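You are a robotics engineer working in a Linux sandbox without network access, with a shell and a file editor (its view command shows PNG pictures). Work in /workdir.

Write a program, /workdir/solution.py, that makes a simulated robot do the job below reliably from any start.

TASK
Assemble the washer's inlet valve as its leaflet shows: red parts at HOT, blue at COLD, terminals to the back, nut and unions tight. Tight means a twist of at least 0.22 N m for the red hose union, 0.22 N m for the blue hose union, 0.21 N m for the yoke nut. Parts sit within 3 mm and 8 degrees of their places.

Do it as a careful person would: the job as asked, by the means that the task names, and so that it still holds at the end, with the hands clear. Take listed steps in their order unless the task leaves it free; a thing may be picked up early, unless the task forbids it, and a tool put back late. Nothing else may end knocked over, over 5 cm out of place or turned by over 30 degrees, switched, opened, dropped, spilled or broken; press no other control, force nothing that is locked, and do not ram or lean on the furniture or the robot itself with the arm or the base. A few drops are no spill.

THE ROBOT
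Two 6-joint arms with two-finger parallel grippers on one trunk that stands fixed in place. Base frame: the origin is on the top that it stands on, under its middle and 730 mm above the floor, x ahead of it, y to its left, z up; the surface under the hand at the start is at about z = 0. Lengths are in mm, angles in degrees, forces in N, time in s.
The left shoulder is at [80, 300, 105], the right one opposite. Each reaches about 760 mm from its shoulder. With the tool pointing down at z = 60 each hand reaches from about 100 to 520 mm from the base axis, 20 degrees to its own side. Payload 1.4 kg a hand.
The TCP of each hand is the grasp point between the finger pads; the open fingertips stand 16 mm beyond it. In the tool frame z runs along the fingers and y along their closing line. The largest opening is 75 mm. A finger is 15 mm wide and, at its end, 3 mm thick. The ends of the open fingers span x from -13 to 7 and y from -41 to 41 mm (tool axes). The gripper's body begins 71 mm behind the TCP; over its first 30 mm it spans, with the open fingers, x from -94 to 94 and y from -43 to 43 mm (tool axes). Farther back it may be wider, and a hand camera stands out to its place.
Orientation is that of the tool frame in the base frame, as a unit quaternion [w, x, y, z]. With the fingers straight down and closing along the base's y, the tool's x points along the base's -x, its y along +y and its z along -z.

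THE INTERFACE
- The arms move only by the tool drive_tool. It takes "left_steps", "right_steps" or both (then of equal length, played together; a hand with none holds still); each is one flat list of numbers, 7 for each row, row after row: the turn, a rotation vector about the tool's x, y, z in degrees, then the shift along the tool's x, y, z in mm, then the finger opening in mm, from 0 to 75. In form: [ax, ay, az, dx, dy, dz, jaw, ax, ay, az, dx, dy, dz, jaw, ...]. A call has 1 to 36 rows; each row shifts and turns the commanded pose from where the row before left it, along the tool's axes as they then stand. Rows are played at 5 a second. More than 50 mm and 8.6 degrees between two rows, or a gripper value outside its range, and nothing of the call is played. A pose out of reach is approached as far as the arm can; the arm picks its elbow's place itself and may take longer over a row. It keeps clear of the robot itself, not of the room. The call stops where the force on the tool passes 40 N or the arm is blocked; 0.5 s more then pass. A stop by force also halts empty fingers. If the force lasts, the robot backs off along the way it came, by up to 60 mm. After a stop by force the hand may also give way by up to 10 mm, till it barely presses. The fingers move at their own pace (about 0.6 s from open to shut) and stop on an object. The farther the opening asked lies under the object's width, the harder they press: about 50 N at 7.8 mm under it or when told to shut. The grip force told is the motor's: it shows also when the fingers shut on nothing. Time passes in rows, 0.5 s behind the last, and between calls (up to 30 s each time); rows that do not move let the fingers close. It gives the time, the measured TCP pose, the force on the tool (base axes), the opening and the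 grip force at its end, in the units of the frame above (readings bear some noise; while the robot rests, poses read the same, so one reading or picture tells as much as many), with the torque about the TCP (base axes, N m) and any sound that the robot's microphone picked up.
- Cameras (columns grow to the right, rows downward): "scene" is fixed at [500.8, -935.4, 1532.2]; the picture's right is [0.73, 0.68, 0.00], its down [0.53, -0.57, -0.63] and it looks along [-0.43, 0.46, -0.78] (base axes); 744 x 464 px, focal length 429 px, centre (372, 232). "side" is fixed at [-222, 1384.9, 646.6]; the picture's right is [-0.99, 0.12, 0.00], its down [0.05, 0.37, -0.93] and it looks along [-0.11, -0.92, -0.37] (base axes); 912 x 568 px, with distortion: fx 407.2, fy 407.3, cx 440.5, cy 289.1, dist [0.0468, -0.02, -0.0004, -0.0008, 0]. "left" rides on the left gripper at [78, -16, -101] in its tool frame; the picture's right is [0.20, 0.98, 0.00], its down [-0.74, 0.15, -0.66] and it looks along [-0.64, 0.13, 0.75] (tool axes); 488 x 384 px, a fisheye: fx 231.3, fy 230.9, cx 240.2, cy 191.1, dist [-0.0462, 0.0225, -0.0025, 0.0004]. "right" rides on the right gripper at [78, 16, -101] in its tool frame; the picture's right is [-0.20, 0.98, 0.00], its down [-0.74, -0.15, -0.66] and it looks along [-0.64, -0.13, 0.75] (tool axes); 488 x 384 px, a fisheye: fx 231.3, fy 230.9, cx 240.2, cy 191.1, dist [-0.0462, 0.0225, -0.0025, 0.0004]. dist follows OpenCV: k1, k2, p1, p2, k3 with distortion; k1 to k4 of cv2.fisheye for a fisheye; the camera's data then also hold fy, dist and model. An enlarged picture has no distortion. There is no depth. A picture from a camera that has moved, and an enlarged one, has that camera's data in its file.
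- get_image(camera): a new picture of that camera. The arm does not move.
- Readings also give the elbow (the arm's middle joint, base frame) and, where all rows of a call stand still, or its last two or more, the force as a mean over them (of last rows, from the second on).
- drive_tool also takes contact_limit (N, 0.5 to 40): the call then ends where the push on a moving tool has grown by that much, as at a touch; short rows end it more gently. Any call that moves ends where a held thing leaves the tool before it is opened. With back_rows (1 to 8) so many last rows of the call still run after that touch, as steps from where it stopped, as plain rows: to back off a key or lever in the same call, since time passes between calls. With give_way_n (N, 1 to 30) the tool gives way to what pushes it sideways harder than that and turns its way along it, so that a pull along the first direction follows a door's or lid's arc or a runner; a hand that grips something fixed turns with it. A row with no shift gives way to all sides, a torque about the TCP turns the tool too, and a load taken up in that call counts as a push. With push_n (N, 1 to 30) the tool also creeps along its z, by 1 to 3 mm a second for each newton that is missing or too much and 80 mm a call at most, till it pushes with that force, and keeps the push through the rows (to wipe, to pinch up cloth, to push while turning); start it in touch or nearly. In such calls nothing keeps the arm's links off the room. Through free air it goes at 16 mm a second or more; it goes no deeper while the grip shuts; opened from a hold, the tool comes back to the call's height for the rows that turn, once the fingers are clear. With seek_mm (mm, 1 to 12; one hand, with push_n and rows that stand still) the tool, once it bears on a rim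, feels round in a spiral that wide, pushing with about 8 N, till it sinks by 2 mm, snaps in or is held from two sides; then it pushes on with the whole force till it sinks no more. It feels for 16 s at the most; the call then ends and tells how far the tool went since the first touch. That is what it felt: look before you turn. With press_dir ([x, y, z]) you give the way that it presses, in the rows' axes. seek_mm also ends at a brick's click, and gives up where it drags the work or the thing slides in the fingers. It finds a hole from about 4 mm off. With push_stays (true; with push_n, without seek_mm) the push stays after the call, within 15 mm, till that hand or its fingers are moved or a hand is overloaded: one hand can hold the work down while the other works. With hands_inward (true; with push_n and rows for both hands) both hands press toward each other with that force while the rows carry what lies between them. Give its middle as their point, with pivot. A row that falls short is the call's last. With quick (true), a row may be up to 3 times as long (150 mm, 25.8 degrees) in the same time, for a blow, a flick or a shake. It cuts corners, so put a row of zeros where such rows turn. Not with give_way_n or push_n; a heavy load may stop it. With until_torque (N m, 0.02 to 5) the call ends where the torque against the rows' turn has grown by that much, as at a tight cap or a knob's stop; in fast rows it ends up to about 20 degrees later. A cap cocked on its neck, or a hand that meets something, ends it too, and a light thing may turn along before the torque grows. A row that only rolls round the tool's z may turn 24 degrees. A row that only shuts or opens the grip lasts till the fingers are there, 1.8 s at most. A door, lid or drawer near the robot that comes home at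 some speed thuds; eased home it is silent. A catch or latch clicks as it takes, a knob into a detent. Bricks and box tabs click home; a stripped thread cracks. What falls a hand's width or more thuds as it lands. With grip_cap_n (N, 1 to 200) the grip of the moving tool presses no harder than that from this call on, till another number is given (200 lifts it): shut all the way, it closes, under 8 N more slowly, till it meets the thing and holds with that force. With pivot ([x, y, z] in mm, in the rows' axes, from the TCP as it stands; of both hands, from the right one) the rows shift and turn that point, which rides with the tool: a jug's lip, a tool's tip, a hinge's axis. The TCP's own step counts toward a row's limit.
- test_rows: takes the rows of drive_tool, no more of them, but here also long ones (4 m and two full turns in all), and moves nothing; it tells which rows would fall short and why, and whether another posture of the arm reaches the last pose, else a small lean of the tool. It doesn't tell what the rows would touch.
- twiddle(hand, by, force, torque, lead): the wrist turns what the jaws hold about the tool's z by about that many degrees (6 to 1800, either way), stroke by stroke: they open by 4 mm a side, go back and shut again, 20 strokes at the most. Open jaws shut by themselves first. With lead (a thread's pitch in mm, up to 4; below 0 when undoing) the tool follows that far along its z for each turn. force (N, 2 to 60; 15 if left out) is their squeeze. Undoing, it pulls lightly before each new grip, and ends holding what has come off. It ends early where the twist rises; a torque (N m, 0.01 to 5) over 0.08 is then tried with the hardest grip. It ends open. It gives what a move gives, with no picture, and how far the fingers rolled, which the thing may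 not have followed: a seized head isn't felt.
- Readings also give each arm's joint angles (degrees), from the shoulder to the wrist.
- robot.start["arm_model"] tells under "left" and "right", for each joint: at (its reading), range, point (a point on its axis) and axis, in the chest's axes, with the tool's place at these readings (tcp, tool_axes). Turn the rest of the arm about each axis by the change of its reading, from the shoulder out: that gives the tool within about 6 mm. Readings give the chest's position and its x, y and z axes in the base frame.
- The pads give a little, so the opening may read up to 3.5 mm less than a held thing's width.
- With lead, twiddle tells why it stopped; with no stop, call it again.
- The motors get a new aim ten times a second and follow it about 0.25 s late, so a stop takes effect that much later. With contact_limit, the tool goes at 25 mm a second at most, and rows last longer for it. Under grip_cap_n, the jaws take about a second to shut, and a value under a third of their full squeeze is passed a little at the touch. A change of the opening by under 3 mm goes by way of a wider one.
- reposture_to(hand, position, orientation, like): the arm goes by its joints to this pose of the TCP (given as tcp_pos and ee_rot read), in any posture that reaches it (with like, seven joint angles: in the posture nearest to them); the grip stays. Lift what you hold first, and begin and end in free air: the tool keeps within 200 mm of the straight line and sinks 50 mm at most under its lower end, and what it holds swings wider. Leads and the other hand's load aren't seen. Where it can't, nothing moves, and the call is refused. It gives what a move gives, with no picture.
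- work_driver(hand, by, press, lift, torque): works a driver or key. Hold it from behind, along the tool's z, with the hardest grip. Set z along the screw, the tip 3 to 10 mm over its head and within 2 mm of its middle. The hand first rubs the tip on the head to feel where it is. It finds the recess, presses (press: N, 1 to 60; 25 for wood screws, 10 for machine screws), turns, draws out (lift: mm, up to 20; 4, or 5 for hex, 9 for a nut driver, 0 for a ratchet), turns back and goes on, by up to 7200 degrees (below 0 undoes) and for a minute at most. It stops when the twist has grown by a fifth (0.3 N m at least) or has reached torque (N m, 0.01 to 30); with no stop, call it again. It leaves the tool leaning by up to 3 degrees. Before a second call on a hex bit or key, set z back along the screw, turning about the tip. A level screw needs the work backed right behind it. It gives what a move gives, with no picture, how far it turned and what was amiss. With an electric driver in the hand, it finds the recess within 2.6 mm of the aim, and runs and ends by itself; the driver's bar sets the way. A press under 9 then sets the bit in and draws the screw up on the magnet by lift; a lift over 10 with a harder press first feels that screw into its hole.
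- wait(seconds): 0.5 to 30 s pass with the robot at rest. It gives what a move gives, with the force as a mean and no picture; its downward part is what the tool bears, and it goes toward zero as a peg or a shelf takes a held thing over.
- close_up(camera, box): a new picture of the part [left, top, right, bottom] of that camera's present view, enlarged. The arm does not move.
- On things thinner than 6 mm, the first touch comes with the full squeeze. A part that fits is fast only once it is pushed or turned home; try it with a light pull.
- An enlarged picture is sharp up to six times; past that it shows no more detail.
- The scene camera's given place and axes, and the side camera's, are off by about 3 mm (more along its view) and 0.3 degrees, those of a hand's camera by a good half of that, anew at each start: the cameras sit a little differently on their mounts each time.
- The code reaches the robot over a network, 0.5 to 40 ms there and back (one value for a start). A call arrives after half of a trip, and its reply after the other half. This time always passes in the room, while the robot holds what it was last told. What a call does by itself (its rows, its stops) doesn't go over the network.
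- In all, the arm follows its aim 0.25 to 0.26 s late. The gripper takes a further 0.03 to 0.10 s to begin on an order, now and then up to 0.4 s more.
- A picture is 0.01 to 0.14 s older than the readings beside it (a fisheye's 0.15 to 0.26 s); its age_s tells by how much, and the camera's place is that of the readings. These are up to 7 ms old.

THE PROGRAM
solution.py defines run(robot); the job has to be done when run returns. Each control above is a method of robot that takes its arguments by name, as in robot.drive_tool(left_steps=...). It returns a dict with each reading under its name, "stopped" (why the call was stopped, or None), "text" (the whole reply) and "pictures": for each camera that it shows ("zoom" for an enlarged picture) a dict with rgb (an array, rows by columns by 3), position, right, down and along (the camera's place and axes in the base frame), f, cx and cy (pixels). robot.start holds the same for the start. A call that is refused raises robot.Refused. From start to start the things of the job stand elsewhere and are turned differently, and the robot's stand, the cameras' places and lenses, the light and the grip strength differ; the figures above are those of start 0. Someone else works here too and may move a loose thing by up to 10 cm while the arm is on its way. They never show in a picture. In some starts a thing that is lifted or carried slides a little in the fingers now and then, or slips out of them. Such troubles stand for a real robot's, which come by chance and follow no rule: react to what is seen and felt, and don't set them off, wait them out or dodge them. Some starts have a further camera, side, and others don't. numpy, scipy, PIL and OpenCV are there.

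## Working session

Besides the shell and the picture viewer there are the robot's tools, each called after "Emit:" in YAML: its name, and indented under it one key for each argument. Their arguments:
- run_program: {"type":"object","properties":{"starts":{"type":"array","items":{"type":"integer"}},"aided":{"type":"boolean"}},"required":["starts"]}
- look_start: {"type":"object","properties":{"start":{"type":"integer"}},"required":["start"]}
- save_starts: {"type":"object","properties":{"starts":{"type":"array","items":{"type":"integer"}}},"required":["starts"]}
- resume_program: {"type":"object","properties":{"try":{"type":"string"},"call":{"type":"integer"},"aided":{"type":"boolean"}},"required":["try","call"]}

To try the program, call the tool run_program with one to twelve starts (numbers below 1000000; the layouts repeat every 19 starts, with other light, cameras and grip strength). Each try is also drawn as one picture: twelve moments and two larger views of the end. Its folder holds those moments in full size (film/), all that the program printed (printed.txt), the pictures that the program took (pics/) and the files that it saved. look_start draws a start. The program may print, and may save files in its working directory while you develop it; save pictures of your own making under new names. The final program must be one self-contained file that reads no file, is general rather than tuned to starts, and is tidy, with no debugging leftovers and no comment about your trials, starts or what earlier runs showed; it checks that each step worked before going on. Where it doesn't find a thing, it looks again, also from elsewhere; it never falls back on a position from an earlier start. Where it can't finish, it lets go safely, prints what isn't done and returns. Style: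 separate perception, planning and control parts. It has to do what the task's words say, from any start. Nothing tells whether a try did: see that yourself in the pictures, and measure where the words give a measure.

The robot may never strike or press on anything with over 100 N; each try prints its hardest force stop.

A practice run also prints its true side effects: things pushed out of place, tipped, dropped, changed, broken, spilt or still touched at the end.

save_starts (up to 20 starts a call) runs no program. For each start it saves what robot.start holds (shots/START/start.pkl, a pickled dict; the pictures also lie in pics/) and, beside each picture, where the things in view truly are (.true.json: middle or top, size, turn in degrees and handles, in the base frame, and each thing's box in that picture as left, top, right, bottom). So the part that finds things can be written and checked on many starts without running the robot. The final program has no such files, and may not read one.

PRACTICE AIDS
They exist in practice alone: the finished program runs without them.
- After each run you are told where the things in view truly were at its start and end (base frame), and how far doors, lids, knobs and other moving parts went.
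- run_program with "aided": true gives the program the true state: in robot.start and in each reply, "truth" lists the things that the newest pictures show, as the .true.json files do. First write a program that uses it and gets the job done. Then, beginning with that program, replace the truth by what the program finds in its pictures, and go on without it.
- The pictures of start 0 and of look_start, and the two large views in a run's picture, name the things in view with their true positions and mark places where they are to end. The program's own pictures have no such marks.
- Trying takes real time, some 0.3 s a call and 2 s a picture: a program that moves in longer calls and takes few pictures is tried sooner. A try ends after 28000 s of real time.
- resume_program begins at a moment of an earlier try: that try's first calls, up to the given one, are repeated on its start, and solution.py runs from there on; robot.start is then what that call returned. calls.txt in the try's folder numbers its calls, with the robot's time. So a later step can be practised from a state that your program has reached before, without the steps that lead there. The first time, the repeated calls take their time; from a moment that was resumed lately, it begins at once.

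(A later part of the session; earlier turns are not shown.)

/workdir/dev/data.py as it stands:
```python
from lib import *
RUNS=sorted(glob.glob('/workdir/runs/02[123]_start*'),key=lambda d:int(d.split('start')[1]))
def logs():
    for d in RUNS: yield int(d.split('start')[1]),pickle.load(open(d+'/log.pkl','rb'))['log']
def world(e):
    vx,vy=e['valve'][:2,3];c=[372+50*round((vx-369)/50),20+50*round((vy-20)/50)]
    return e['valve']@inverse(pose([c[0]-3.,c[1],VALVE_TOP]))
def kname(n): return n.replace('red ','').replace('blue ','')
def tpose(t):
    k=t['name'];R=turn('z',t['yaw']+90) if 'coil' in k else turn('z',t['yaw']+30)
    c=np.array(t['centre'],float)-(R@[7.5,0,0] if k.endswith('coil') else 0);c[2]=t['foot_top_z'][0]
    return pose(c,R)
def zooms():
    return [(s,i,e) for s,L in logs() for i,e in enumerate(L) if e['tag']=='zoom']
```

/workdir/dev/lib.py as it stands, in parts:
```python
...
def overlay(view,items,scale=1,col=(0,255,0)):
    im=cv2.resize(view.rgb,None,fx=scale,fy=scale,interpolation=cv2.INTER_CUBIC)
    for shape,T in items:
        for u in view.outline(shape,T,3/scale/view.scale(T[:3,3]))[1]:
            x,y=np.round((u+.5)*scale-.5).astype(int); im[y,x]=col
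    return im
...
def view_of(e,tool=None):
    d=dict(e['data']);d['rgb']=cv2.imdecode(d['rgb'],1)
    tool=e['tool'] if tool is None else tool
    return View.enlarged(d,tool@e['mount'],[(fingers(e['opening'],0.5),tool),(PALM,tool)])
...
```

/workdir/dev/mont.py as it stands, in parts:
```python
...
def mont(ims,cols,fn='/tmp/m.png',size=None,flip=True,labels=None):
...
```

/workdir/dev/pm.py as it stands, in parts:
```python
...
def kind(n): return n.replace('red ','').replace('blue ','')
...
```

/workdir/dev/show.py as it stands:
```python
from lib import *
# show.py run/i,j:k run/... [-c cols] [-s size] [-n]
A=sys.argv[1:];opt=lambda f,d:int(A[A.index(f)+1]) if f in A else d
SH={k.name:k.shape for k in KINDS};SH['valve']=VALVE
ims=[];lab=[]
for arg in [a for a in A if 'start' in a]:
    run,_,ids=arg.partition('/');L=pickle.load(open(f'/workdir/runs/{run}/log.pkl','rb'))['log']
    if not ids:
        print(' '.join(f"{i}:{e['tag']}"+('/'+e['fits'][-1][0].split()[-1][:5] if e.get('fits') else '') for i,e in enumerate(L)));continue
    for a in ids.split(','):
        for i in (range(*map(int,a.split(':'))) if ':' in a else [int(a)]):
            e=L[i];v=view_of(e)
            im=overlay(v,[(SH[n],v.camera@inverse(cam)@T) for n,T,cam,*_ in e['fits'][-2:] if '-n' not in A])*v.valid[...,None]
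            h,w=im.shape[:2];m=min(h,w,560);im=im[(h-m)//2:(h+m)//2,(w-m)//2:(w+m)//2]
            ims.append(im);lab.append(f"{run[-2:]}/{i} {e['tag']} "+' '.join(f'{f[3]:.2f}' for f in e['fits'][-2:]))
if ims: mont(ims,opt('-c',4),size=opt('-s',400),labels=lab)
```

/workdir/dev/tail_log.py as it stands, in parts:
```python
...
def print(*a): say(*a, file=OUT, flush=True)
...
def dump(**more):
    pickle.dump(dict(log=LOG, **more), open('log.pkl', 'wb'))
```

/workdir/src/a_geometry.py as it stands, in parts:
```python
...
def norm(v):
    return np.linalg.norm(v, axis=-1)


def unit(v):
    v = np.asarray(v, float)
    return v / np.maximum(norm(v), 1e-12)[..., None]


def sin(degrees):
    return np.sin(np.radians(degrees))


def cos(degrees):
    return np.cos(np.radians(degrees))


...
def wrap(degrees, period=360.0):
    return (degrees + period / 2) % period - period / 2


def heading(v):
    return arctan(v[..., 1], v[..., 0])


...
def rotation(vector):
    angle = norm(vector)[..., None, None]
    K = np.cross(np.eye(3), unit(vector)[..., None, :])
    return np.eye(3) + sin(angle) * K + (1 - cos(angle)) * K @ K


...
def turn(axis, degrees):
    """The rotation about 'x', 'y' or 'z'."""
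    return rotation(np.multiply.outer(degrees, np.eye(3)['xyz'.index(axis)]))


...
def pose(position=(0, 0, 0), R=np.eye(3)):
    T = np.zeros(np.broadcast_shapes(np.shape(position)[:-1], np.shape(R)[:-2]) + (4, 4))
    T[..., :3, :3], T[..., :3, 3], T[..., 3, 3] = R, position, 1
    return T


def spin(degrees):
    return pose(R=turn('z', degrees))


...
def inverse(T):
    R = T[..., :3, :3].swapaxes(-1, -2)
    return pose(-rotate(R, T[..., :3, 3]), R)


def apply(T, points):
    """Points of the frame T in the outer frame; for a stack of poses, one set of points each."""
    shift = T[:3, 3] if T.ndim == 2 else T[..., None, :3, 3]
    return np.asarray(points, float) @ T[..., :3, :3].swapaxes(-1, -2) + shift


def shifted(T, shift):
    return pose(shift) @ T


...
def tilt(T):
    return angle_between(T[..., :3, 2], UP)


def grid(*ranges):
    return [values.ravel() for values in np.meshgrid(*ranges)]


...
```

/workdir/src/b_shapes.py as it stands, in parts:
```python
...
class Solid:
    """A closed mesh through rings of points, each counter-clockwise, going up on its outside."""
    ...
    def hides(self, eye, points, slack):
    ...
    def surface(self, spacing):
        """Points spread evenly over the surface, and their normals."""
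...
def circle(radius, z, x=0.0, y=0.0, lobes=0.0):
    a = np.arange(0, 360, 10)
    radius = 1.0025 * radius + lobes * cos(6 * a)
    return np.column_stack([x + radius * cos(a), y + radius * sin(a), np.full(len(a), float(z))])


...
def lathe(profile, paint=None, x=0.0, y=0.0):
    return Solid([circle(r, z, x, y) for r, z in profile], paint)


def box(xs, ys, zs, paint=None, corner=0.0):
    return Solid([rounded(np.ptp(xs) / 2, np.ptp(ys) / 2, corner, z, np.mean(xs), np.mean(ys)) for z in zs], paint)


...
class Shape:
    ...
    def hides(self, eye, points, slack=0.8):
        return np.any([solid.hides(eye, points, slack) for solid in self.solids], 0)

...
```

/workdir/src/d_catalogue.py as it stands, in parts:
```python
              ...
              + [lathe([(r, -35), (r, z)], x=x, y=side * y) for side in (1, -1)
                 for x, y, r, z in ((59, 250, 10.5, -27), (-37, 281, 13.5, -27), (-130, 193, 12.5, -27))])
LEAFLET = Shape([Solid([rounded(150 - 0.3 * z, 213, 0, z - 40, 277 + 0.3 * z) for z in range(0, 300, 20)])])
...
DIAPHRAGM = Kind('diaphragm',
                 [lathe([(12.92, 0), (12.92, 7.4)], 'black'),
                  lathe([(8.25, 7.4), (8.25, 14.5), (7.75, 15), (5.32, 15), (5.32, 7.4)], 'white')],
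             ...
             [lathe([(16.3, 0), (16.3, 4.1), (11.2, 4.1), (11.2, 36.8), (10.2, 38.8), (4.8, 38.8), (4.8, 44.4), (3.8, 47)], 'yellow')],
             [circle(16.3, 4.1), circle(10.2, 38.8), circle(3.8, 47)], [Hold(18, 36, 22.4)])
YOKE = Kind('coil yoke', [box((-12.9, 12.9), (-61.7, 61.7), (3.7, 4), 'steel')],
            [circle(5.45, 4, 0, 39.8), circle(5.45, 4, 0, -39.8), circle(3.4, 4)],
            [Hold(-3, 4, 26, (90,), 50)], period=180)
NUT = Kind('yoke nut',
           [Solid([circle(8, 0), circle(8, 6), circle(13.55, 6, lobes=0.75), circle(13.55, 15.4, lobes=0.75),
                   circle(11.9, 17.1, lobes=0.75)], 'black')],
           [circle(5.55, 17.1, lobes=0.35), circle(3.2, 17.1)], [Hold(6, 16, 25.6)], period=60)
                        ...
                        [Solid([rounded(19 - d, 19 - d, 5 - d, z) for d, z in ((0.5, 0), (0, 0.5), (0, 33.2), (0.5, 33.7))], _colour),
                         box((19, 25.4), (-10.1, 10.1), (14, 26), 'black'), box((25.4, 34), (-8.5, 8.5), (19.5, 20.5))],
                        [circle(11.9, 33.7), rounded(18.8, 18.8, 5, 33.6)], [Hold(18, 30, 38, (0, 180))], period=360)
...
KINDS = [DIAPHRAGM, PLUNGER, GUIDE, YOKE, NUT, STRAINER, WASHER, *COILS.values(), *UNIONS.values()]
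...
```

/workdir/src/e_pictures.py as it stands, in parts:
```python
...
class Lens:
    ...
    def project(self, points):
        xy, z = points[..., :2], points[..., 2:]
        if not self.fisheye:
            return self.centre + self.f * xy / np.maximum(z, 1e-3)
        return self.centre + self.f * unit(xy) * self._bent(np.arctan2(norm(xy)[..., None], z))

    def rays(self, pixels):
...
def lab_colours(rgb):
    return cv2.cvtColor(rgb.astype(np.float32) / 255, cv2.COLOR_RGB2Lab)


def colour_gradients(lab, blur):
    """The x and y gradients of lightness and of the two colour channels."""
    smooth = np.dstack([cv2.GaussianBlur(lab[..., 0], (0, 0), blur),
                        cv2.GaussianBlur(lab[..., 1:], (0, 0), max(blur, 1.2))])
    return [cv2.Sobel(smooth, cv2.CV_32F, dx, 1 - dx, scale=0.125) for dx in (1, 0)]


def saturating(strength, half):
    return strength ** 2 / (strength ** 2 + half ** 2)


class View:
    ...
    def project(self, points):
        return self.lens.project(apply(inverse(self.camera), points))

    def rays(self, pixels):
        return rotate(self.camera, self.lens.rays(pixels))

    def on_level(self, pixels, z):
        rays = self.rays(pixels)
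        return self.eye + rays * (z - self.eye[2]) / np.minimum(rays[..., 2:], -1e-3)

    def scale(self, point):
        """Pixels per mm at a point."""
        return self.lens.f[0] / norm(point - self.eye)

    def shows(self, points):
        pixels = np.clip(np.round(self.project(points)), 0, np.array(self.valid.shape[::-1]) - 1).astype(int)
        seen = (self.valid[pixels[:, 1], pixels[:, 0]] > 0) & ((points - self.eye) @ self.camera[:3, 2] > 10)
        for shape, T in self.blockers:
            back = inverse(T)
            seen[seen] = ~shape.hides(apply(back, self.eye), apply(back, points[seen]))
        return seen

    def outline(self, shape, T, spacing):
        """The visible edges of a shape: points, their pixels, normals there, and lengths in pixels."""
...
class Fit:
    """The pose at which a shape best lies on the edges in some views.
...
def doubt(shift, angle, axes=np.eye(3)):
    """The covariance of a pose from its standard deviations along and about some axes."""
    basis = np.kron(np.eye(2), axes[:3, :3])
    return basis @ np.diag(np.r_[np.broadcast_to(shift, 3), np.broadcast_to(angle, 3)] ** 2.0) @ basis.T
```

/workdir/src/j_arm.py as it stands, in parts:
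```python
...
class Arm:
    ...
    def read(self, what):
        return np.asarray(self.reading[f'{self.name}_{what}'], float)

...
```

```bash
cd /workdir/dev; export OMP_NUM_THREADS=1 OPENBLAS_NUM_THREADS=1; cat > det.py <<'E'
from data import *
class Matcher:
    """Slides outlines over the edges that a view shows round a point."""
    CELL = 0.7
    def __init__(self, view, reach, point):
        self.view, self.cell, self.reach = view, self.CELL * view.scale(point), int(reach / self.CELL)
        rgb, valid = (cv2.resize(image, None, fx=1 / self.cell, fy=1 / self.cell, interpolation=cv2.INTER_AREA) for image in (view.rgb, view.valid))
        gx, gy = colour_gradients(lab_colours(rgb), 0.7)
        across = np.array([norm(gx * cos(a) + gy * sin(a)) for a in range(0, 180, 15)], np.float32)
        clarity = saturating(np.maximum(across - 1.5 * np.roll(across, 6, 0), 0), HALF)
        self.maps = np.pad((clarity - BASE) * valid, [(0, 0), (self.reach,) * 2, (self.reach,) * 2])
    def slide(self, shape, T):
        """The evidence for a shape at its best place across the line of sight, and its pose there."""
        view, size = self.view, 2 * self.reach + 1
        points, pixels, normals, lengths = view.outline(shape, T, 2.5)
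        cells = np.maximum((pixels + 0.5) / self.cell, 0).astype(int)
        total = np.zeros((size, size), np.float32)
        for (x, y), direction, length in zip(cells, np.round(heading(normals) / 15).astype(int) % 12, np.float32(lengths / self.cell * self.CELL)):
            total += length * self.maps[direction, y:y + size, x:x + size]
        middle = apply(T, shape.middle)
        ray = view.rays(view.project(middle) + self.cell * (np.array(np.unravel_index(total.argmax(), total.shape))[::-1] - self.reach))
        return total.max(), shifted(T, view.eye + ray * (middle - view.eye)[2] / ray[2] - middle)
HALF,BASE=2.0,0.2
def attitudes(kind, tilts):
    axes = [rotation(tilt * np.array([cos(a), sin(a), 0])) for tilt in tilts for a in np.linspace(0, 360, int(sin(tilt) * 18) + 1, endpoint=False)]
    return pose(R=np.array([R @ turn('z', a) for R in axes for a in range(0, kind.period, 15 if kind.period!=180 else 6)]))
def resting(kind, T, view, point, level):
    vs = apply(T, kind.shape.vertices); m = apply(T, kind.shape.middle)
    return shifted(T, view.on_level(view.project(point), level + m[2] - vs[:, 2].min()) - m)
KN={k.name:k for k in KINDS}
if __name__=='__main__':
    Z=pickle.load(open('/tmp/Z.pkl','rb'));out=[];ims=[];lab=[]
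    for s,i,e in Z:
        t=e['thing'];k=KN[t['name']];v=view_of(e);P=apply(world(e),t['centre'])
        if t['tilt']<3: continue
        t0=time.time();m=Matcher(v,14,P)
        R=sorted([m.slide(k.shape,resting(k,T,v,P+[4,-5,0],t['foot_top_z'][0])) for T in attitudes(k,range(0,181,20) if 'coil' not in k.name else (0,20))],key=lambda r:-r[0])
        t1=time.time()
        F=[Fit(k.shape,T,[v],doubt(4,(12,12,8)),(2,1,.6,.4)) for _,T in R[:4]]
        f=max(F,key=lambda f:f.score)
        print(s,t['name'],t['tilt'],'->',round(tilt(f.pose)),[(round(r[0]),round(tilt(r[1]))) for r in R[:4]],[round(f.score,2) for f in F],round(apply(f.pose,k.shape.vertices)[:,2].min(),1),round(t1-t0,2),round(time.time()-t1,2))
        im=overlay(v,[(k.shape,f.pose)],2);u=v.project(P)*2;r=v.scale(P)*72
        ims.append(cv2.getRectSubPix(im,(int(2*r),int(2*r)),tuple(map(float,u))));lab.append(f"{s} {f.score:.2f}")
    mont(ims,7,size=260,labels=lab)
E
python3 det.py
```

```text
0 blue hose union 26 -> 25 [(162, 20), (145, 40), (120, 0), (116, 20)] [np.float64(0.67), np.float64(0.65), np.float64(0.35), np.float64(0.65)] -2.0 0.34 0.05
0 diaphragm 44 -> 44 [(113, 40), (89, 20), (71, 60), (66, 40)] [np.float64(0.7), np.float64(0.42), np.float64(0.7), np.float64(0.71)] -0.6 0.19 0.04
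1 red coil 20 -> 20 [(170, 20), (158, 20), (151, 20), (127, 0)] [np.float64(0.68), np.float64(0.59), np.float64(0.52), np.float64(0.68)] -0.1 0.33 0.05
2 yoke nut 54 -> 0 [(0, 0), (0, 0), (0, 0), (0, 0)] [0.0, 0.0, 0.0, 0.0] -8.0 0.29 0.0
3 plunger guide 98 -> 76 [(49, 100), (36, 0), (35, 20), (35, 80)] [np.float64(0.39), np.float64(0.28), np.float64(0.22), np.float64(0.46)] -11.0 0.13 0.04
3 blue hose union 26 -> 0 [(0, 0), (0, 20), (0, 20), (0, 20)] [0.0, 0.0, 0.0, 0.0] -3.0 0.12 0.0
3 blue coil 19 -> 19 [(125, 20), (120, 20), (97, 20), (93, 20)] [np.float64(0.72), np.float64(0.61), np.float64(0.72), np.float64(0.61)] 1.2 0.42 0.04
6 diaphragm 46 -> 47 [(108, 40), (75, 20), (64, 60), (63, 20)] [np.float64(0.77), np.float64(0.26), np.float64(0.76), np.float64(0.29)] -0.7 0.16 0.05
6 blue coil 16 -> 16 [(161, 20), (148, 20), (143, 20), (126, 20)] [np.float64(0.62), np.float64(0.65), np.float64(0.53), np.float64(0.51)] -0.4 0.32 0.05
7 plunger guide 98 -> 98 [(99, 100), (67, 40), (59, 80), (55, 0)] [np.float64(0.56), np.float64(0.32), np.float64(0.48), np.float64(0.15)] -4.2 0.19 0.04
7 blue hose union 113 -> 113 [(86, 100), (68, 120), (63, 120), (44, 120)] [np.float64(0.48), np.float64(0.33), np.float64(0.54), np.float64(0.15)] -1.7 0.19 0.04
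8 blue coil 21 -> 21 [(232, 20), (226, 20), (225, 0), (223, 20)] [np.float64(0.38), np.float64(0.57), np.float64(0.42), np.float64(0.42)] -0.5 0.32 0.06
8 yoke nut 90 -> 62 [(64, 60), (59, 60), (58, 60), (57, 60)] [np.float64(0.3), np.float64(0.31), np.float64(0.31), np.float64(0.3)] -8.6 0.46 0.04
9 blue hose union 23 -> 23 [(172, 20), (116, 0), (114, 40), (105, 20)] [np.float64(0.63), np.float64(0.28), np.float64(0.62), np.float64(0.62)] -0.6 0.24 0.05
9 plunger guide 98 -> 84 [(60, 20), (59, 40), (55, 80), (52, 20)] [np.float64(0.26), np.float64(0.14), np.float64(0.29), np.float64(0.18)] -15.2 0.16 0.05
9 red coil 18 -> 20 [(226, 20), (226, 0), (218, 20), (216, 0)] [np.float64(0.39), np.float64(0.45), np.float64(0.5), np.float64(0.47)] 4.7 0.32 0.06
10 diaphragm 121 -> 120 [(63, 140), (62, 120), (62, 120), (62, 160)] [np.float64(0.81), np.float64(0.94), np.float64(0.95), np.float64(0.8)] -3.3 0.15 0.04
11 diaphragm 123 -> 122 [(60, 140), (60, 140), (60, 160), (60, 120)] [np.float64(0.79), np.float64(0.83), np.float64(0.77), np.float64(0.95)] -3.1 0.15 0.04
13 yoke nut 57 -> 56 [(50, 60), (48, 60), (44, 40), (41, 40)] [np.float64(0.6), np.float64(0.6), np.float64(0.57), np.float64(0.34)] -3.4 0.45 0.04
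13 red coil 20 -> 20 [(138, 20), (135, 20), (129, 20), (120, 20)] [np.float64(0.66), np.float64(0.36), np.float64(0.61), np.float64(0.66)] -1.0 0.33 0.05
14 blue hose union 23 -> 23 [(176, 20), (123, 20), (113, 40), (113, 0)] [np.float64(0.68), np.float64(0.66), np.float64(0.66), np.float64(0.28)] 0.2 0.19 0.06
15 diaphragm 42 -> 42 [(112, 40), (88, 20), (63, 40), (61, 40)] [np.float64(0.73), np.float64(0.29), np.float64(0.74), np.float64(0.74)] -0.5 0.17 0.05
15 strainer 90 -> 84 [(64, 80), (58, 40), (57, 20), (54, 80)] [np.float64(0.6), np.float64(0.22), np.float64(0.18), np.float64(0.29)] 3.8 0.25 0.06
15 blue hose union 26 -> 26 [(161, 20), (146, 40), (126, 20), (114, 0)] [np.float64(0.7), np.float64(0.69), np.float64(0.72), np.float64(0.18)] 0.0 0.18 0.05
15 plunger guide 98 -> 99 [(91, 100), (75, 20), (72, 20), (69, 40)] [np.float64(0.72), np.float64(0.3), np.float64(0.3), np.float64(0.15)] -2.5 0.16 0.04
17 blue coil 16 -> 16 [(179, 20), (171, 20), (160, 20), (150, 20)] [np.float64(0.63), np.float64(0.75), np.float64(0.66), np.float64(0.66)] 2.2 0.32 0.05
18 diaphragm 36 -> 36 [(88, 40), (72, 20), (65, 20), (63, 40)] [np.float64(0.63), np.float64(0.63), np.float64(0.25), np.float64(0.63)] -0.6 0.16 0.05
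```

View /tmp/m.png

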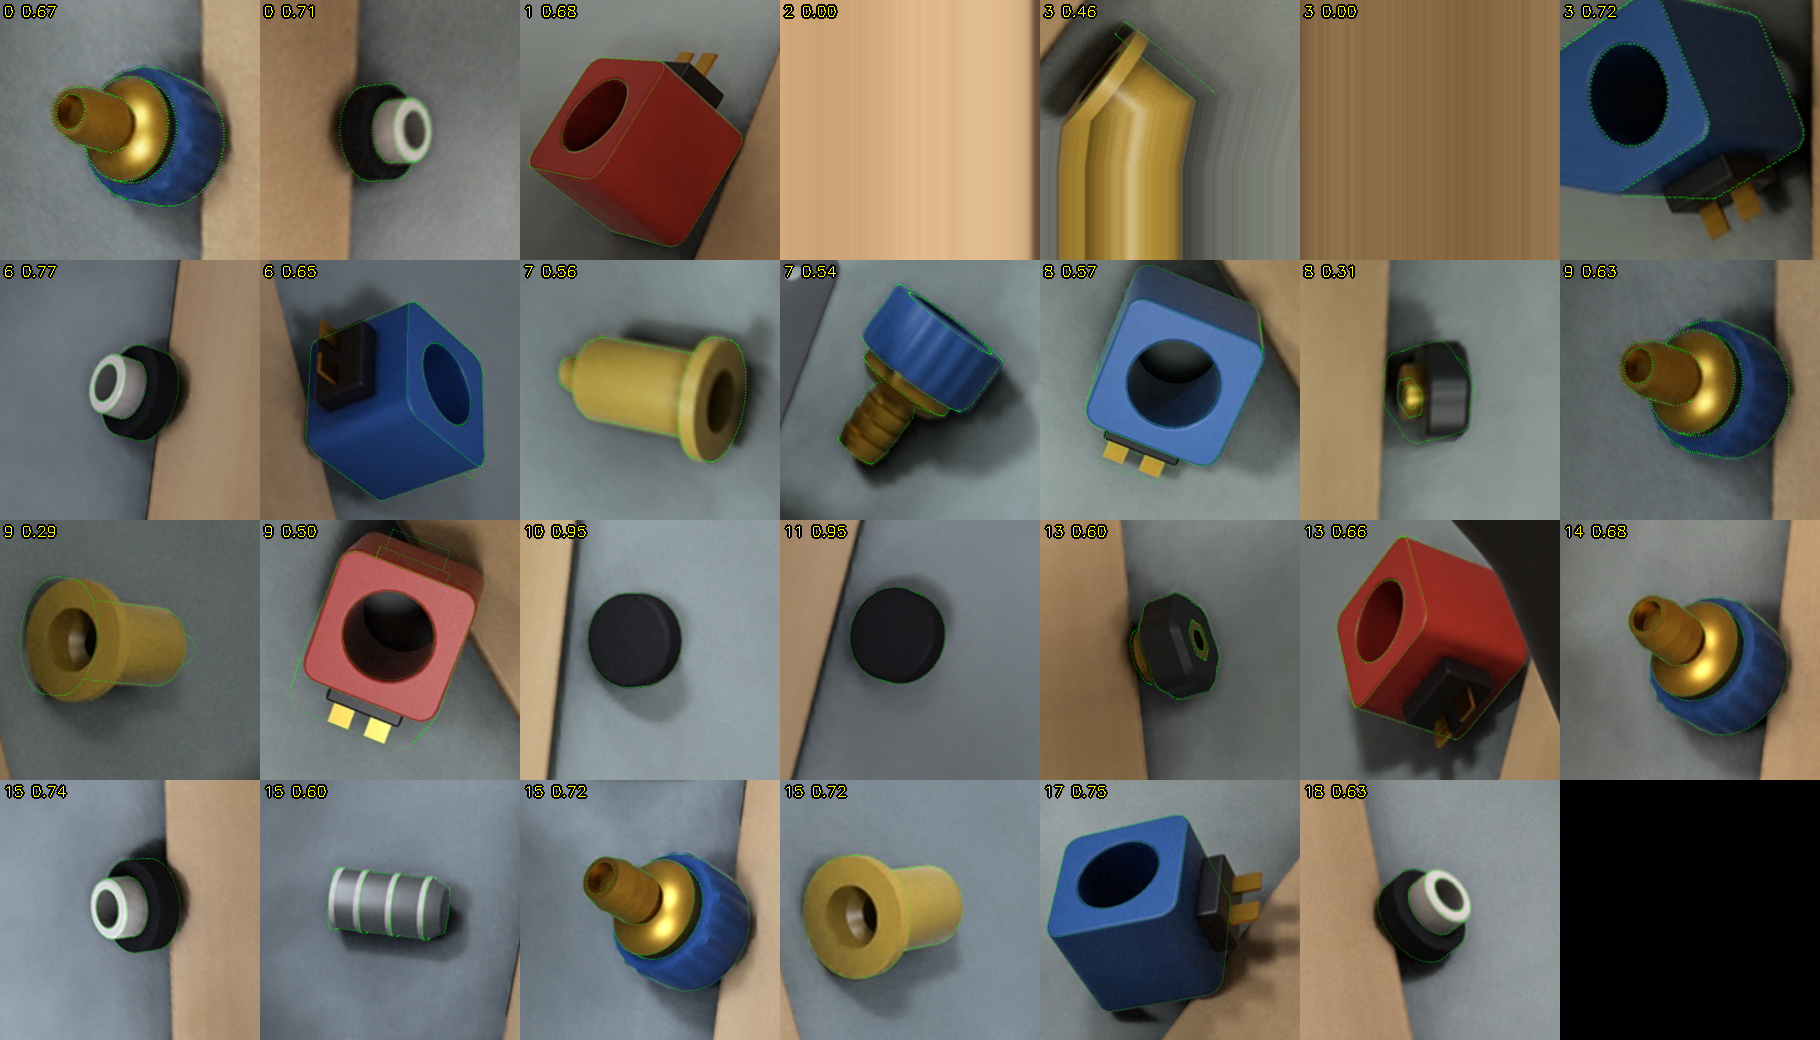

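```bash
cd /workdir; grep -n -B12 -A3 'no clear way' runs/024_start5/out.txt | cut -c1-200; cat dev/refine.py; cat dev/sim.py | head -50
```

```text
82-    TRUE [('hose washer', [339.0, 115.0, 74.0], -124.0, 2, [71.0, 76.0])]
83-    fit seated valve [64] 0.66 [ 0.02  0.    0.02 -0.    0.    0.  ]
84-    fit seated valve [65] 0.75 [ 0.41  0.07  0.3   0.08 -0.04  0.04]
85-    fit seated hose washer [64, 65] 0.61 [-0.19  0.05  0.06  0.13 -1.3   0.44]
86-   seated at [ -0.19   0.05   0.06   1.13  -0.92 -89.86]
87-    TRUE [('hose washer', [339.0, 115.0, 72.0], -124.0, 0, [70.0, 74.0]), ('valve body', [372.0, 70.0, 60.0], -90.0, 0, [12.0, 109.0])]
88-== washer at COLD right True lean 15 stroke 0.0 [49. 31. 73. 62.  1.  4.] call 136 t 149.6 real 200 cpu 21 pics 66
89-    fit pick hose washer [66] 0.85 [-2.68 -0.03 -0.02 -0.05  0.35  0.18]
90-    fit pick hose washer [67] 0.86 [-0.18  0.35 -0.43 -0.08  0.14  0.52]
91-     line pick [ 0.36  0.05 -0.35 -0.41 -0.19  0.1 ] F [ 0.1 -0.4  1.9] M [ 0.02  0.02 -0.03] w 53.5 ff 0.0
92-     shut F [0.6 0.  0.1] M [-0.06 -0.04 -0.02] w 24.8 ff 6.6
93-    fit check_load hose washer [68] 0.65 [ 0.4   0.16  1.57 -4.68 -5.48 -0.14]
94:TROUBLE there is no clear way
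95-== hose union at HOT left True lean 25 stroke 180 [-39.  18.  94.  73. -24. -99.] call 148 t 167.4 real 218 cpu 22 pics 69
96-    fit pick red hose union [69] 0.64 [-0.03  0.03  2.33 -0.39  0.06  0.6 ]
97-    fit pick red hose union [70] 0.67 [-2.64 -0.27 -0.27  0.08  0.08  1.9 ]
# Gauss-Newton on model parameters over many sightings
from data import *
from scipy.spatial import cKDTree
from pm import search
M={}
M['diaphragm']=(dict(r=13,h=7.4,cr=8.25,H=15,b=5.3,c=0.5,r0=11.5,z0=2),lambda p:Shape([lathe([(p['r0'],0),(p['r'],p['z0']),(p['r'],p['h'])],'black'),lathe([(p['cr'],p['h']),(p['cr'],p['H']-p['c']),(p['cr']-p['c'],p['H']),(p['b'],p['H']),(p['b'],p['h'])],'white')],[circle(p['cr'],p['h']),circle(p['b'],p['H']),circle(p['b'],p['h']),circle(p['cr'],p['H']-p['c'])]))
M['plunger']=(dict(r=5,H=28,c=1,cz=1,c0=1,z0=1),lambda p:Shape([lathe([(p['r']-p['c0'],0),(p['r'],p['z0']),(p['r'],p['H']-p['cz']),(p['r']-p['c'],p['H'])],'steel')],[circle(p['r'],p['H']-p['cz']),circle(p['r']-p['c'],p['H'])]))
M['plunger guide']=(dict(r=16.3,h=4.1,tr=11.2,th=38.8,tc=1.,tcz=2.,pr=4.8,H=47,c=1,cz=2.5,b=8),lambda p:Shape([lathe([(p['r'],0),(p['r'],p['h']),(p['tr'],p['h']),(p['tr'],p['th']-p['tcz']),(p['tr']-p['tc'],p['th']),(p['pr'],p['th']),(p['pr'],p['H']-p['cz']),(p['pr']-p['c'],p['H'])],'yellow')],[circle(p['r'],p['h']),circle(p['tr']-p['tc'],p['th']),circle(p['pr']-p['c'],p['H']),circle(p['b'],0),circle(p['r'],0)]))
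def strainer(p):
    zs=[p['z0']+k*p['dz'] for k in range(4)]
    return Shape([lathe([(p['r0'],0),(p['ri'],p['z0']),(p['ri'],zs[3]+p['t']),(p['rt'],p['H'])],'steel')]+[lathe([(p['r'],z),(p['r'],z+p['t'])],'white') for z in zs],[circle(p['rt'],p['H'])]+[circle(p['ri'],z+p['t']) for z in zs[:3]])
M['strainer']=(dict(r=8.6,H=31,ri=8.1,rt=7.55,z0=3.8,dz=8.5,t=1.3,r0=6),strainer)
M['hose washer']=(dict(r=12.65,ri=8.85,H=3.9,c=.5,cz=.5,c0=.4),lambda p:Shape([lathe([(p['ri'],0),(p['r']-p['c0'],0),(p['r'],p['c0']),(p['r'],p['H']-p['cz']),(p['r']-p['c'],p['H']),(p['ri'],p['H']),(p['ri'],0.01)],'orange')],[circle(p['ri'],p['H']),circle(p['ri'],.02)]))
M['hose union']=(dict(r=18.2,h=14.7,c=1.2,cz=3,dr=13.95,dz=21.7,nr=5.8,bz=24.5,b2=7.25,b1z=27.5,b2z=39.3,tr=6,H=44.8,bi=4.45,r0=18,ri=14.2,z0=17.75),lambda p:Shape([lathe([(p['r0'],0),(p['r'],p['h']),(p['r']-p['c'],p['h']+p['cz'])],'red'),lathe([(p['dr'],p['z0']),(p['dr'],p['dz']),(p['nr'],p['bz']),(p['b2'],p['b1z']),(p['b2'],p['b2z']),(p['tr'],p['H'])],'brass')],[circle(p['dr'],p['dz']),circle(p['dr'],p['z0']),circle(p['bi'],p['H']),circle(p['ri'],0)]))
M['yoke nut']=(dict(r=13.5,a=.75,z0=6,h=15.3,c=1.6,cr=8,H=17,ir=5.5,ia=.35,b=3.2,c0=1),lambda p:Shape([lathe([(p['cr']-p['c0'],0),(p['cr'],p['c0']),(p['cr'],p['z0'])],'brass'),Solid([circle(p['r'],p['z0'],lobes=p['a']),circle(p['r'],p['h'],lobes=p['a']),circle(p['r']-p['c'],p['H'],lobes=p['a'])],'black')],[circle(p['ir'],p['H'],lobes=p['ia']),circle(p['b'],p['H'])]))
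M['coil']=(dict(w=19,cr=5,H=33.7,b=11.9,f=.5,ty=10.1,tx=25.4,t0=14,t1=26,sx=34,s0=2,s1=8.3,sz=20),lambda p:Shape([Solid([rounded(p['w']-d,p['w']-d,p['cr']-d,z) for d,z in((p['f'],0),(0,p['f']),(0,p['H']-p['f']),(p['f'],p['H']))],'red'),box((p['w'],p['tx']),(-p['ty'],p['ty']),(p['t0'],p['t1']),'black')]+[box((p['tx'],p['sx']),(s*p['s0'],s*p['s1']),(p['sz']-.4,p['sz']+.4),'brass') for s in(1,-1)],[circle(p['b'],p['H']),rounded(p['w']-.2,p['w']-.2,p['cr'],p['H']-.1)]))
M['coil yoke']=(dict(l=61.7,w=12.9,H=4,hy=39.8,hr=5.45,c=3.4,z0=3.6),lambda p:Shape([box((-p['w'],p['w']),(-p['l'],p['l']),(p['z0'],p['H']),'steel')],[circle(p['hr'],p['H'],0,p['hy']),circle(p['hr'],p['H'],0,-p['hy']),circle(p['c'],p['H'])]))
def refine(name,sights,its=4,fix=(),sd=.6,p=None):
    """sights: [views, guess, doubt, start]"""
    p0,make=M[name];p=dict(p or p0);keys=[k for k in p if k not in fix]
    for it in range(its):
        sh=make(p);shs=[make({**p,k:p[k]+.1}) for k in keys];A=np.eye(len(keys))/sd**2;b=np.array([p0[k]-p[k] for k in keys])/sd**2;sc=[]
        for S in sights:
            views,guess,C,start=S
            f=Fit(sh,guess,views,C,(1,.5,.3) if it==0 else (.5,.3),start);S[3]=f.pose;sc.append(f.score)
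            if f.score<.25: continue
            JJ=[];rr=[];ww=[]
            for v in views:
                E=EdgeSearch(v,sh,f.pose,.8 if it<2 else .5)
                if len(E.points)<5: continue
                t,w,_=E.pull(np.zeros(6),.5);_,u,n,_=v.outline(sh,f.pose,max(8/v.scale(apply(f.pose,sh.middle)),sh.radius/40))
                eye=apply(inverse(f.pose),v.eye);cols=[]
                for s2 in [sh]+shs:
                    P,tg,_=s2.edges(eye,.4);P=apply(f.pose,P);u2=v.project(P);t2=unit(v.project(P+.01*rotate(f.pose,tg))-u2)
                    d,j=cKDTree(u2).query(u,6);al=np.abs(np.sum(t2[j]*n[:,None],2));j=j[np.arange(len(u)),np.argmin(d+8*al,1)]
                    n2=t2[j]@[[0,1],[-1,0]];n2*=np.sign(np.sum(n2*n,1))[:,None]
                    cols.append(np.sum((u2[j]-u)*n2,1))
                Jp=(np.array(cols[1:])-cols[0]).T/.1;Jp[np.abs(Jp)>2.5*v.scale(f.pose[:3,3])]=0
                JJ.append(np.c_[Jp,E.jacobian]);rr.append(t);ww.append(w*.3)
            J,r,w=np.vstack(JJ),np.hstack(rr),np.hstack(ww);H=(J.T*w)@J;g=(J.T*w)@r;n=len(keys)
            Pi=np.linalg.inv(C);H[n:,n:]+=Pi;g[n:]+=Pi@difference(guess,f.pose)
            K=H[:n,n:]@np.linalg.inv(H[n:,n:]);A+=H[:n,:n]-K@H[n:,:n];b+=g[:n]-K@g[n:]
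        d=np.clip(1.3*np.linalg.solve(A,b),-.5,.5)
        for k,x in zip(keys,d): p[k]+=x
        print(name,it,len(sights),'score',np.percentile(sc,[0,10,50,90]),flush=True)
    s=np.sqrt(np.diag(np.linalg.inv(A)));print('  ',', '.join(f'{k}={p[k]:.2f}({e:.2f})' for k,e in zip(keys,s)))
    return p
def gather(name,runs,nz=12):
    sh=M[name][1](M[name][0]);out=[]
    for o in [o for o in pickle.load(open('/tmp/obs.pkl','rb')) if o[0]==name][::2][:nz]:
        v=view_of(LOGS[o[1]][o[2]]);out.append([[v],o[3],doubt(1.5,(.3,.3,30 if 'nut' in name else 3)),o[4]])
        if 'nut' in name: out[-1][1]=pose(o[3][:3,3],o[4][:3,:3])
    for d in runs:
        L=pickle.load(open(d+'/log.pkl','rb'))['log'];done=set()
        for i,e in enumerate(L):
            for n,T,cam,score,idx in e['fits']:
                if kname(n)!=name or tuple(idx) in done or score<.24: continue
                done.add(tuple(idx));views=[]
                for j in idx:
                    ej=L[j];v=view_of(ej);c=[f[2] for f in ej['fits'] if f[4]==idx][0]
                    if angle_between(c[:3,2],v.camera[:3,2])>5: c=c@inverse(ej['tool']@ej['mount'])@v.camera
                    D=c@inverse(v.camera);v.camera=c;v.blockers=[(s,D@t) for s,t in v.blockers]
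                    if len(idx)>1:
                        KN={k.name:k for k in KINDS}
                        v.blockers+=[(fingers(ej['other'][2],.5),ej['other'][1]),(PALM,ej['other'][1]),(VALVE,ej['valve'])]+[(KN[a].shape,b) for a,b,st in ej['things'] if st is not None]
                    views.append(v)
                out.append([views,T,doubt(4,(.7,.7,5) if e['tag']=='pick' else 3),T])
    return out
LOGS=dict(logs())
if __name__=='__main__':
    runs=[d for g in sys.argv[2].split(',') for d in glob.glob(f'/workdir/runs/{g}*')];ims=[]
    for name in sys.argv[1].split(','):
        S=gather(name,runs,8);S=S[:8]+S[8:][::max(1,len(S[8:])//20)]
        for x in S: x[3]=best_fit(M[name][1](M[name][0]),x[3],x[0],doubt(1,.3),(1,.5,.3),8,.9).pose
        p=refine(name,S,5);sh=M[name][1](p)
        for views,_,_,T in S[8:][::max(1,len(S[8:])//4)][:4]:
            for v in views[-1:]:
                c=apply(T,sh.middle);r=int(v.scale(c)*sh.radius*1.1);ims.append(cv2.getRectSubPix(overlay(v,[(sh,T)],2),(4*r,4*r),tuple(map(float,v.project(c)*2))))
    mont(ims,4,size=470)
# kinematic stand-in for the robot: catches plain errors in planning code
from lib import *
class Kin:
    Refused=RuntimeError
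    def __init__(s,n):
        s.start=load_start(n);s.r={k:v for k,v in s.start.items() if k!='pictures'};s.r['stopped']=None;s.n=0;s.t=0
    def drive_tool(s,**k):
        for h in SIDES:
            if h+'_steps' in k:
                T=pose(np.array(s.r[h+'_tcp_pos']),Rotation.from_quat(np.roll(s.r[h+'_ee_rot'],-1)).as_matrix())
                for row in np.reshape(k[h+'_steps'],(-1,7)):
                    assert norm(row[:3])<=8.6 and norm(row[3:6])<=50,row
                    T=T@pose(row[3:6],rotation(row[:3]));s.t+=.2
                s.r=dict(s.r);s.r[h+'_tcp_pos']=T[:3,3];s.r[h+'_ee_rot']=np.roll(Rotation.from_matrix(T[:3,:3]).as_quat(),1);s.r[h+'_gripper_width']=row[6]
        s.t+=.5;return s.r
    def close_up(s,camera,box):
        s.n+=1;L=Lens.of(s.start['pictures'][camera]);b=np.array(box,float);m=(b[:2]+b[2:])/2
        P=L.rays(np.array([[b[0],m[1]],[b[2],m[1]],[m[0],b[1]],[m[0],b[3]]]));xy=P[:,:2]/P[:,2:];f=488/np.ptp(xy,axis=0).max();c=244-f*(xy.max(0)+xy.min(0))/2
        return dict(pictures=dict(zoom=dict(rgb=np.zeros((488,488,3),np.uint8),f=f,cx=c[0],cy=c[1])))
if __name__=='__main__':
  for x,y in((422,120),(372,-80),(422,20)):
    r=Kin(5);st=Station(r);st.bench=Bench(pose([x-3,y,47]));sc=Scout(st)
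    for a in st.arms: st.park(a)
    log=[]
    def lr(self,arm,points,worth,own,f=Scout.look_round):
        n=r.n;f(self,arm,points,worth,own);print(arm.name,arm.q.round(),arm.tool[:3,3].round(),r.n-n,(worth>0).sum());log.append((points,worth))
    sc.look_round=lambda *a:lr(sc,*a)
    t=time.time();P=search_points(st.bench,80);sc.survey(P);print(len(P),r.n,r.t,time.time()-t);P,w=log[-1];print(P[w>0,:2].round().astype(int).tolist())
```

```bash
cd /workdir/dev; export OMP_NUM_THREADS=1 OPENBLAS_NUM_THREADS=1; cat > w3.py <<'E'
from data import *
Z=pickle.load(open('/tmp/Z.pkl','rb'))
for n in('hose washer','plunger','strainer'):
  print(n,[(s,apply(inverse(e['valve'])@world(e),e['thing']['centre'])[:2].round().astype(int).tolist()) for s,i,e in Z if e['thing']['name']==n][:14])
E
python3 w3.py; python3 show.py 024_start4 | cut -c1-1500; ls /workdir/runs/024_start4/film | head -20
```

```text
hose washer [(0, [-130, 190]), (0, [-130, -190]), (1, [-130, 190]), (1, [-130, -190]), (2, [-130, 190]), (2, [-130, -190]), (3, [-130, -190]), (3, [-130, 190]), (4, [-130, -190]), (4, [-130, 190]), (5, [-130, 190]), (5, [-130, -190]), (6, [-130, -190]), (6, [-130, 190])]
plunger [(0, [-94, 350]), (0, [-200, -320]), (1, [-126, 231]), (1, [-228, -131]), (2, [22, 154]), (2, [100, -215]), (3, [-20, -347]), (3, [-86, 334]), (4, [109, -125]), (4, [-120, 241]), (5, [-57, 385]), (5, [40, -277]), (6, [-183, -134]), (6, [22, 411])]
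strainer [(0, [82, 211]), (0, [-119, -339]), (1, [31, 277]), (1, [-215, -233]), (2, [-169, 329]), (2, [-148, -142]), (3, [-127, -310]), (3, [78, 350]), (4, [-202, -21]), (4, [-218, 119]), (5, [-196, 30]), (5, [112, 369]), (6, [-201, -63]), (6, [-69, 254])]
0:get_bearings/valve 1:get_bearings/valve 2:get_bearings/valve 3:get_bearings/valve 4:get_bearings/valve 5:get_bearings/valve 6:get_bearings/valve 7:get_bearings/valve 8:get_bearings/valve 9:get_bearings/valve 10:get_bearings/valve 11:get_bearings/valve 12:get_bearings/valve 13:get_bearings/valve 14:get_bearings/valve 15:get_bearings/valve 16:survey 17:survey 18:survey 19:survey 20:survey 21:survey 22:survey 23:survey 24:survey 25:survey 26:survey 27:survey 28:survey 29:survey 30:survey 31:survey 32:survey 33:survey 34:survey 35:survey 36:survey 37:survey 38:survey 39:survey 40:survey 41:survey 42:survey 43:survey 44:survey 45:survey 46:survey 47:survey 48:pick/strai 49:pick/strai 50:check_load/strai 51:insert/strai 52:insert/strai 53:seated/strai 54:seated/strai 55:pick/strai 56:pick/strai 57:check_load/strai 58:insert/strai 59:insert/strai 60:seated/strai 61:seated/strai 62:pick/washe 63:pick/washe 64:pick/washe 65:pick/washe 66:check_load/washe 67:insert/washe 68:insert/washe 69:insert/washe 70:insert/washe 71:insert/washe 72:insert/washe 73:insert/washe 74:insert/washe 75:insert/washe 76:insert/washe 77:insert/washe 78:insert/washe 79:pick/union 80:pick/union 81:check_load/union 82:insert/union 83:insert/union 84:insert/union 85:insert/union 86:insert/union 87:insert/union 88:screw/union 89:screw/union 90:screw/union 91:screw/union 92:screw/union 93:screw/union 94:probe 95:probe 96:probe 97:probe 98:probe 99:seated/union 100:seated/union 101:pick/union 102:pick/union
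00_0s.png
01_23s.png
02_46s.png
03_66s.png
04_91s.png
05_116s.png
06_145s.png
07_182s.png
08_229s.png
09_274s.png
10_341s.png
11_404s.png
```

```bash
cd /workdir; python3 - <<'E'
import re
p='src/d_catalogue.py';s=open(p).read()
s=s.replace("(-130, 193, 12.5, -27))])","(-130, 190, 11, -27), (-130, 190, 7, -22))])")
s=s.replace("[lathe([(12.92, 0), (12.92, 7.4)], 'black'),","[lathe([(11.5, 0), (12.92, 2), (12.92, 7.4)], 'black'),")
s=s.replace("[circle(16.3, 4.1), circle(10.2, 38.8), circle(3.8, 47)]","[circle(16.3, 0), circle(8, 0), circle(16.3, 4.1), circle(10.2, 38.8), circle(3.8, 47)]")
s=s.replace("""[Solid([circle(8, 0), circle(8, 6), circle(13.55, 6, lobes=0.75), circle(13.55, 15.4, lobes=0.75),
                   circle(11.9, 17.1, lobes=0.75)], 'black')],""","""[lathe([(7, 0), (8, 1), (8, 6)], 'brass'),
            Solid([circle(r, z, lobes=0.75) for r, z in ((13.55, 6), (13.55, 15.4), (11.9, 17.1))], 'black')],""")
s=s.replace("box((25.4, 34), (-8.5, 8.5), (19.5, 20.5))],","*(box((25.4, 34), ys, (19.6, 20.4), 'brass') for ys in ((-8.3, -2), (2, 8.3)))],")
open(p,'w').write(s)
E
cd dev; export OMP_NUM_THREADS=1 OPENBLAS_NUM_THREADS=1; cat > w4.py <<'E'
from det import *
import collections
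Z=pickle.load(open('/tmp/Z.pkl','rb'));G=[];C=collections.defaultdict(list)
for n,(s,i,e) in enumerate(Z):
    t=e['thing'];k=KN[t['name']];v=view_of(e);P=apply(world(e),t['centre'])
    if not v.shows(P+8*np.r_[np.eye(3),-np.eye(3)]).all(): continue
    m=Matcher(v,8,P)
    if t['tilt']<3: A=[world(e)@tpose(t)@spin(a) for a in ((0,15,30,45) if 'nut' in k.name else (90,) if k is YOKE else (0,))]
    else: A=[resting(k,T,v,P,0) for T in attitudes(k,[t['tilt']]) if 'coil' not in k.name or abs(wrap(heading(T[:3,0])-t['yaw']-90))<25]
    if k is YOKE: A=[shifted(pose(R=turn('z',t['yaw']+90)),P-[0,0,2])]
    R=sorted([m.slide(k.shape,T) for T in A],key=lambda r:-r[0])
    f=max([Fit(k.shape,T,[v],doubt(2,(1,1,8) if t['tilt']<3 else 8),(2,1,.6,.4)) for _,T in R[:5]],key=lambda f:f.score)
    G.append((n,f.pose,f.score))
    eye=apply(inverse(f.pose),v.eye);img=cv2.GaussianBlur(v.rgb,(0,0),1)
    def col(P):
        P=P[v.shows(P)];u=np.round(v.project(P)).astype(int);return img[u[:,1],u[:,0]].astype(float)
    for so in k.shape.solids:
        p,nn=so.surface(1.5);ok=(np.sum(nn*unit(eye-p),1)>.4)&~k.shape.hides(eye,p)
        if so.paint=='steel': ok&=nn[:,2]>.9
        if ok.sum()>3 and f.score>.35: C[kname(k.name)+' '+so.paint].append(col(apply(f.pose,p[ok])))
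    a=np.arange(0,360,10);ring=np.c_[cos(a),sin(a),0*a]*(k.shape.radius+12)+P*[1,1,0]+[0,0,12]
    c=col(ring);C['wood'].append(c[c[:,0]>1.15*c[:,2]]);C['table'].append(c[c[:,0]<1.05*c[:,2]])
pickle.dump(G,open('/tmp/G.pkl','wb'))
import matplotlib;matplotlib.use('Agg');import matplotlib.pyplot as plt
fig,ax=plt.subplots(1,2,figsize=(18,9))
for j,(k,L) in enumerate(C.items()):
    M=np.array([np.median(c,0) for c in L if len(c)>3])+6
    u,w=np.log(M[:,0]/M[:,1]),np.log(M[:,2]/M[:,1])
    ax[0].plot(u,w,'o+x^sv'[j%6],label=k,ms=5);ax[1].plot(M.max(1),np.log(M[:,0]/M[:,2]),'o+x^sv'[j%6],ms=5)
ax[0].legend();ax[0].grid();ax[1].grid();plt.tight_layout();plt.savefig('/tmp/m.png',dpi=90)
for k in KINDS: print(k.name,np.percentile([g[2] for g in G if Z[g[0]][2]['thing']['name']==k.name],[0,10,50,90]))
E
python3 w4.py
```

```text
Traceback (most recent call last):
  File "/workdir/dev/w4.py", line 24, in <module>
    import matplotlib;matplotlib.use('Agg');import matplotlib.pyplot as plt
    ^^^^^^^^^^^^^^^^^
ModuleNotFoundError: No module named 'matplotlib'
```

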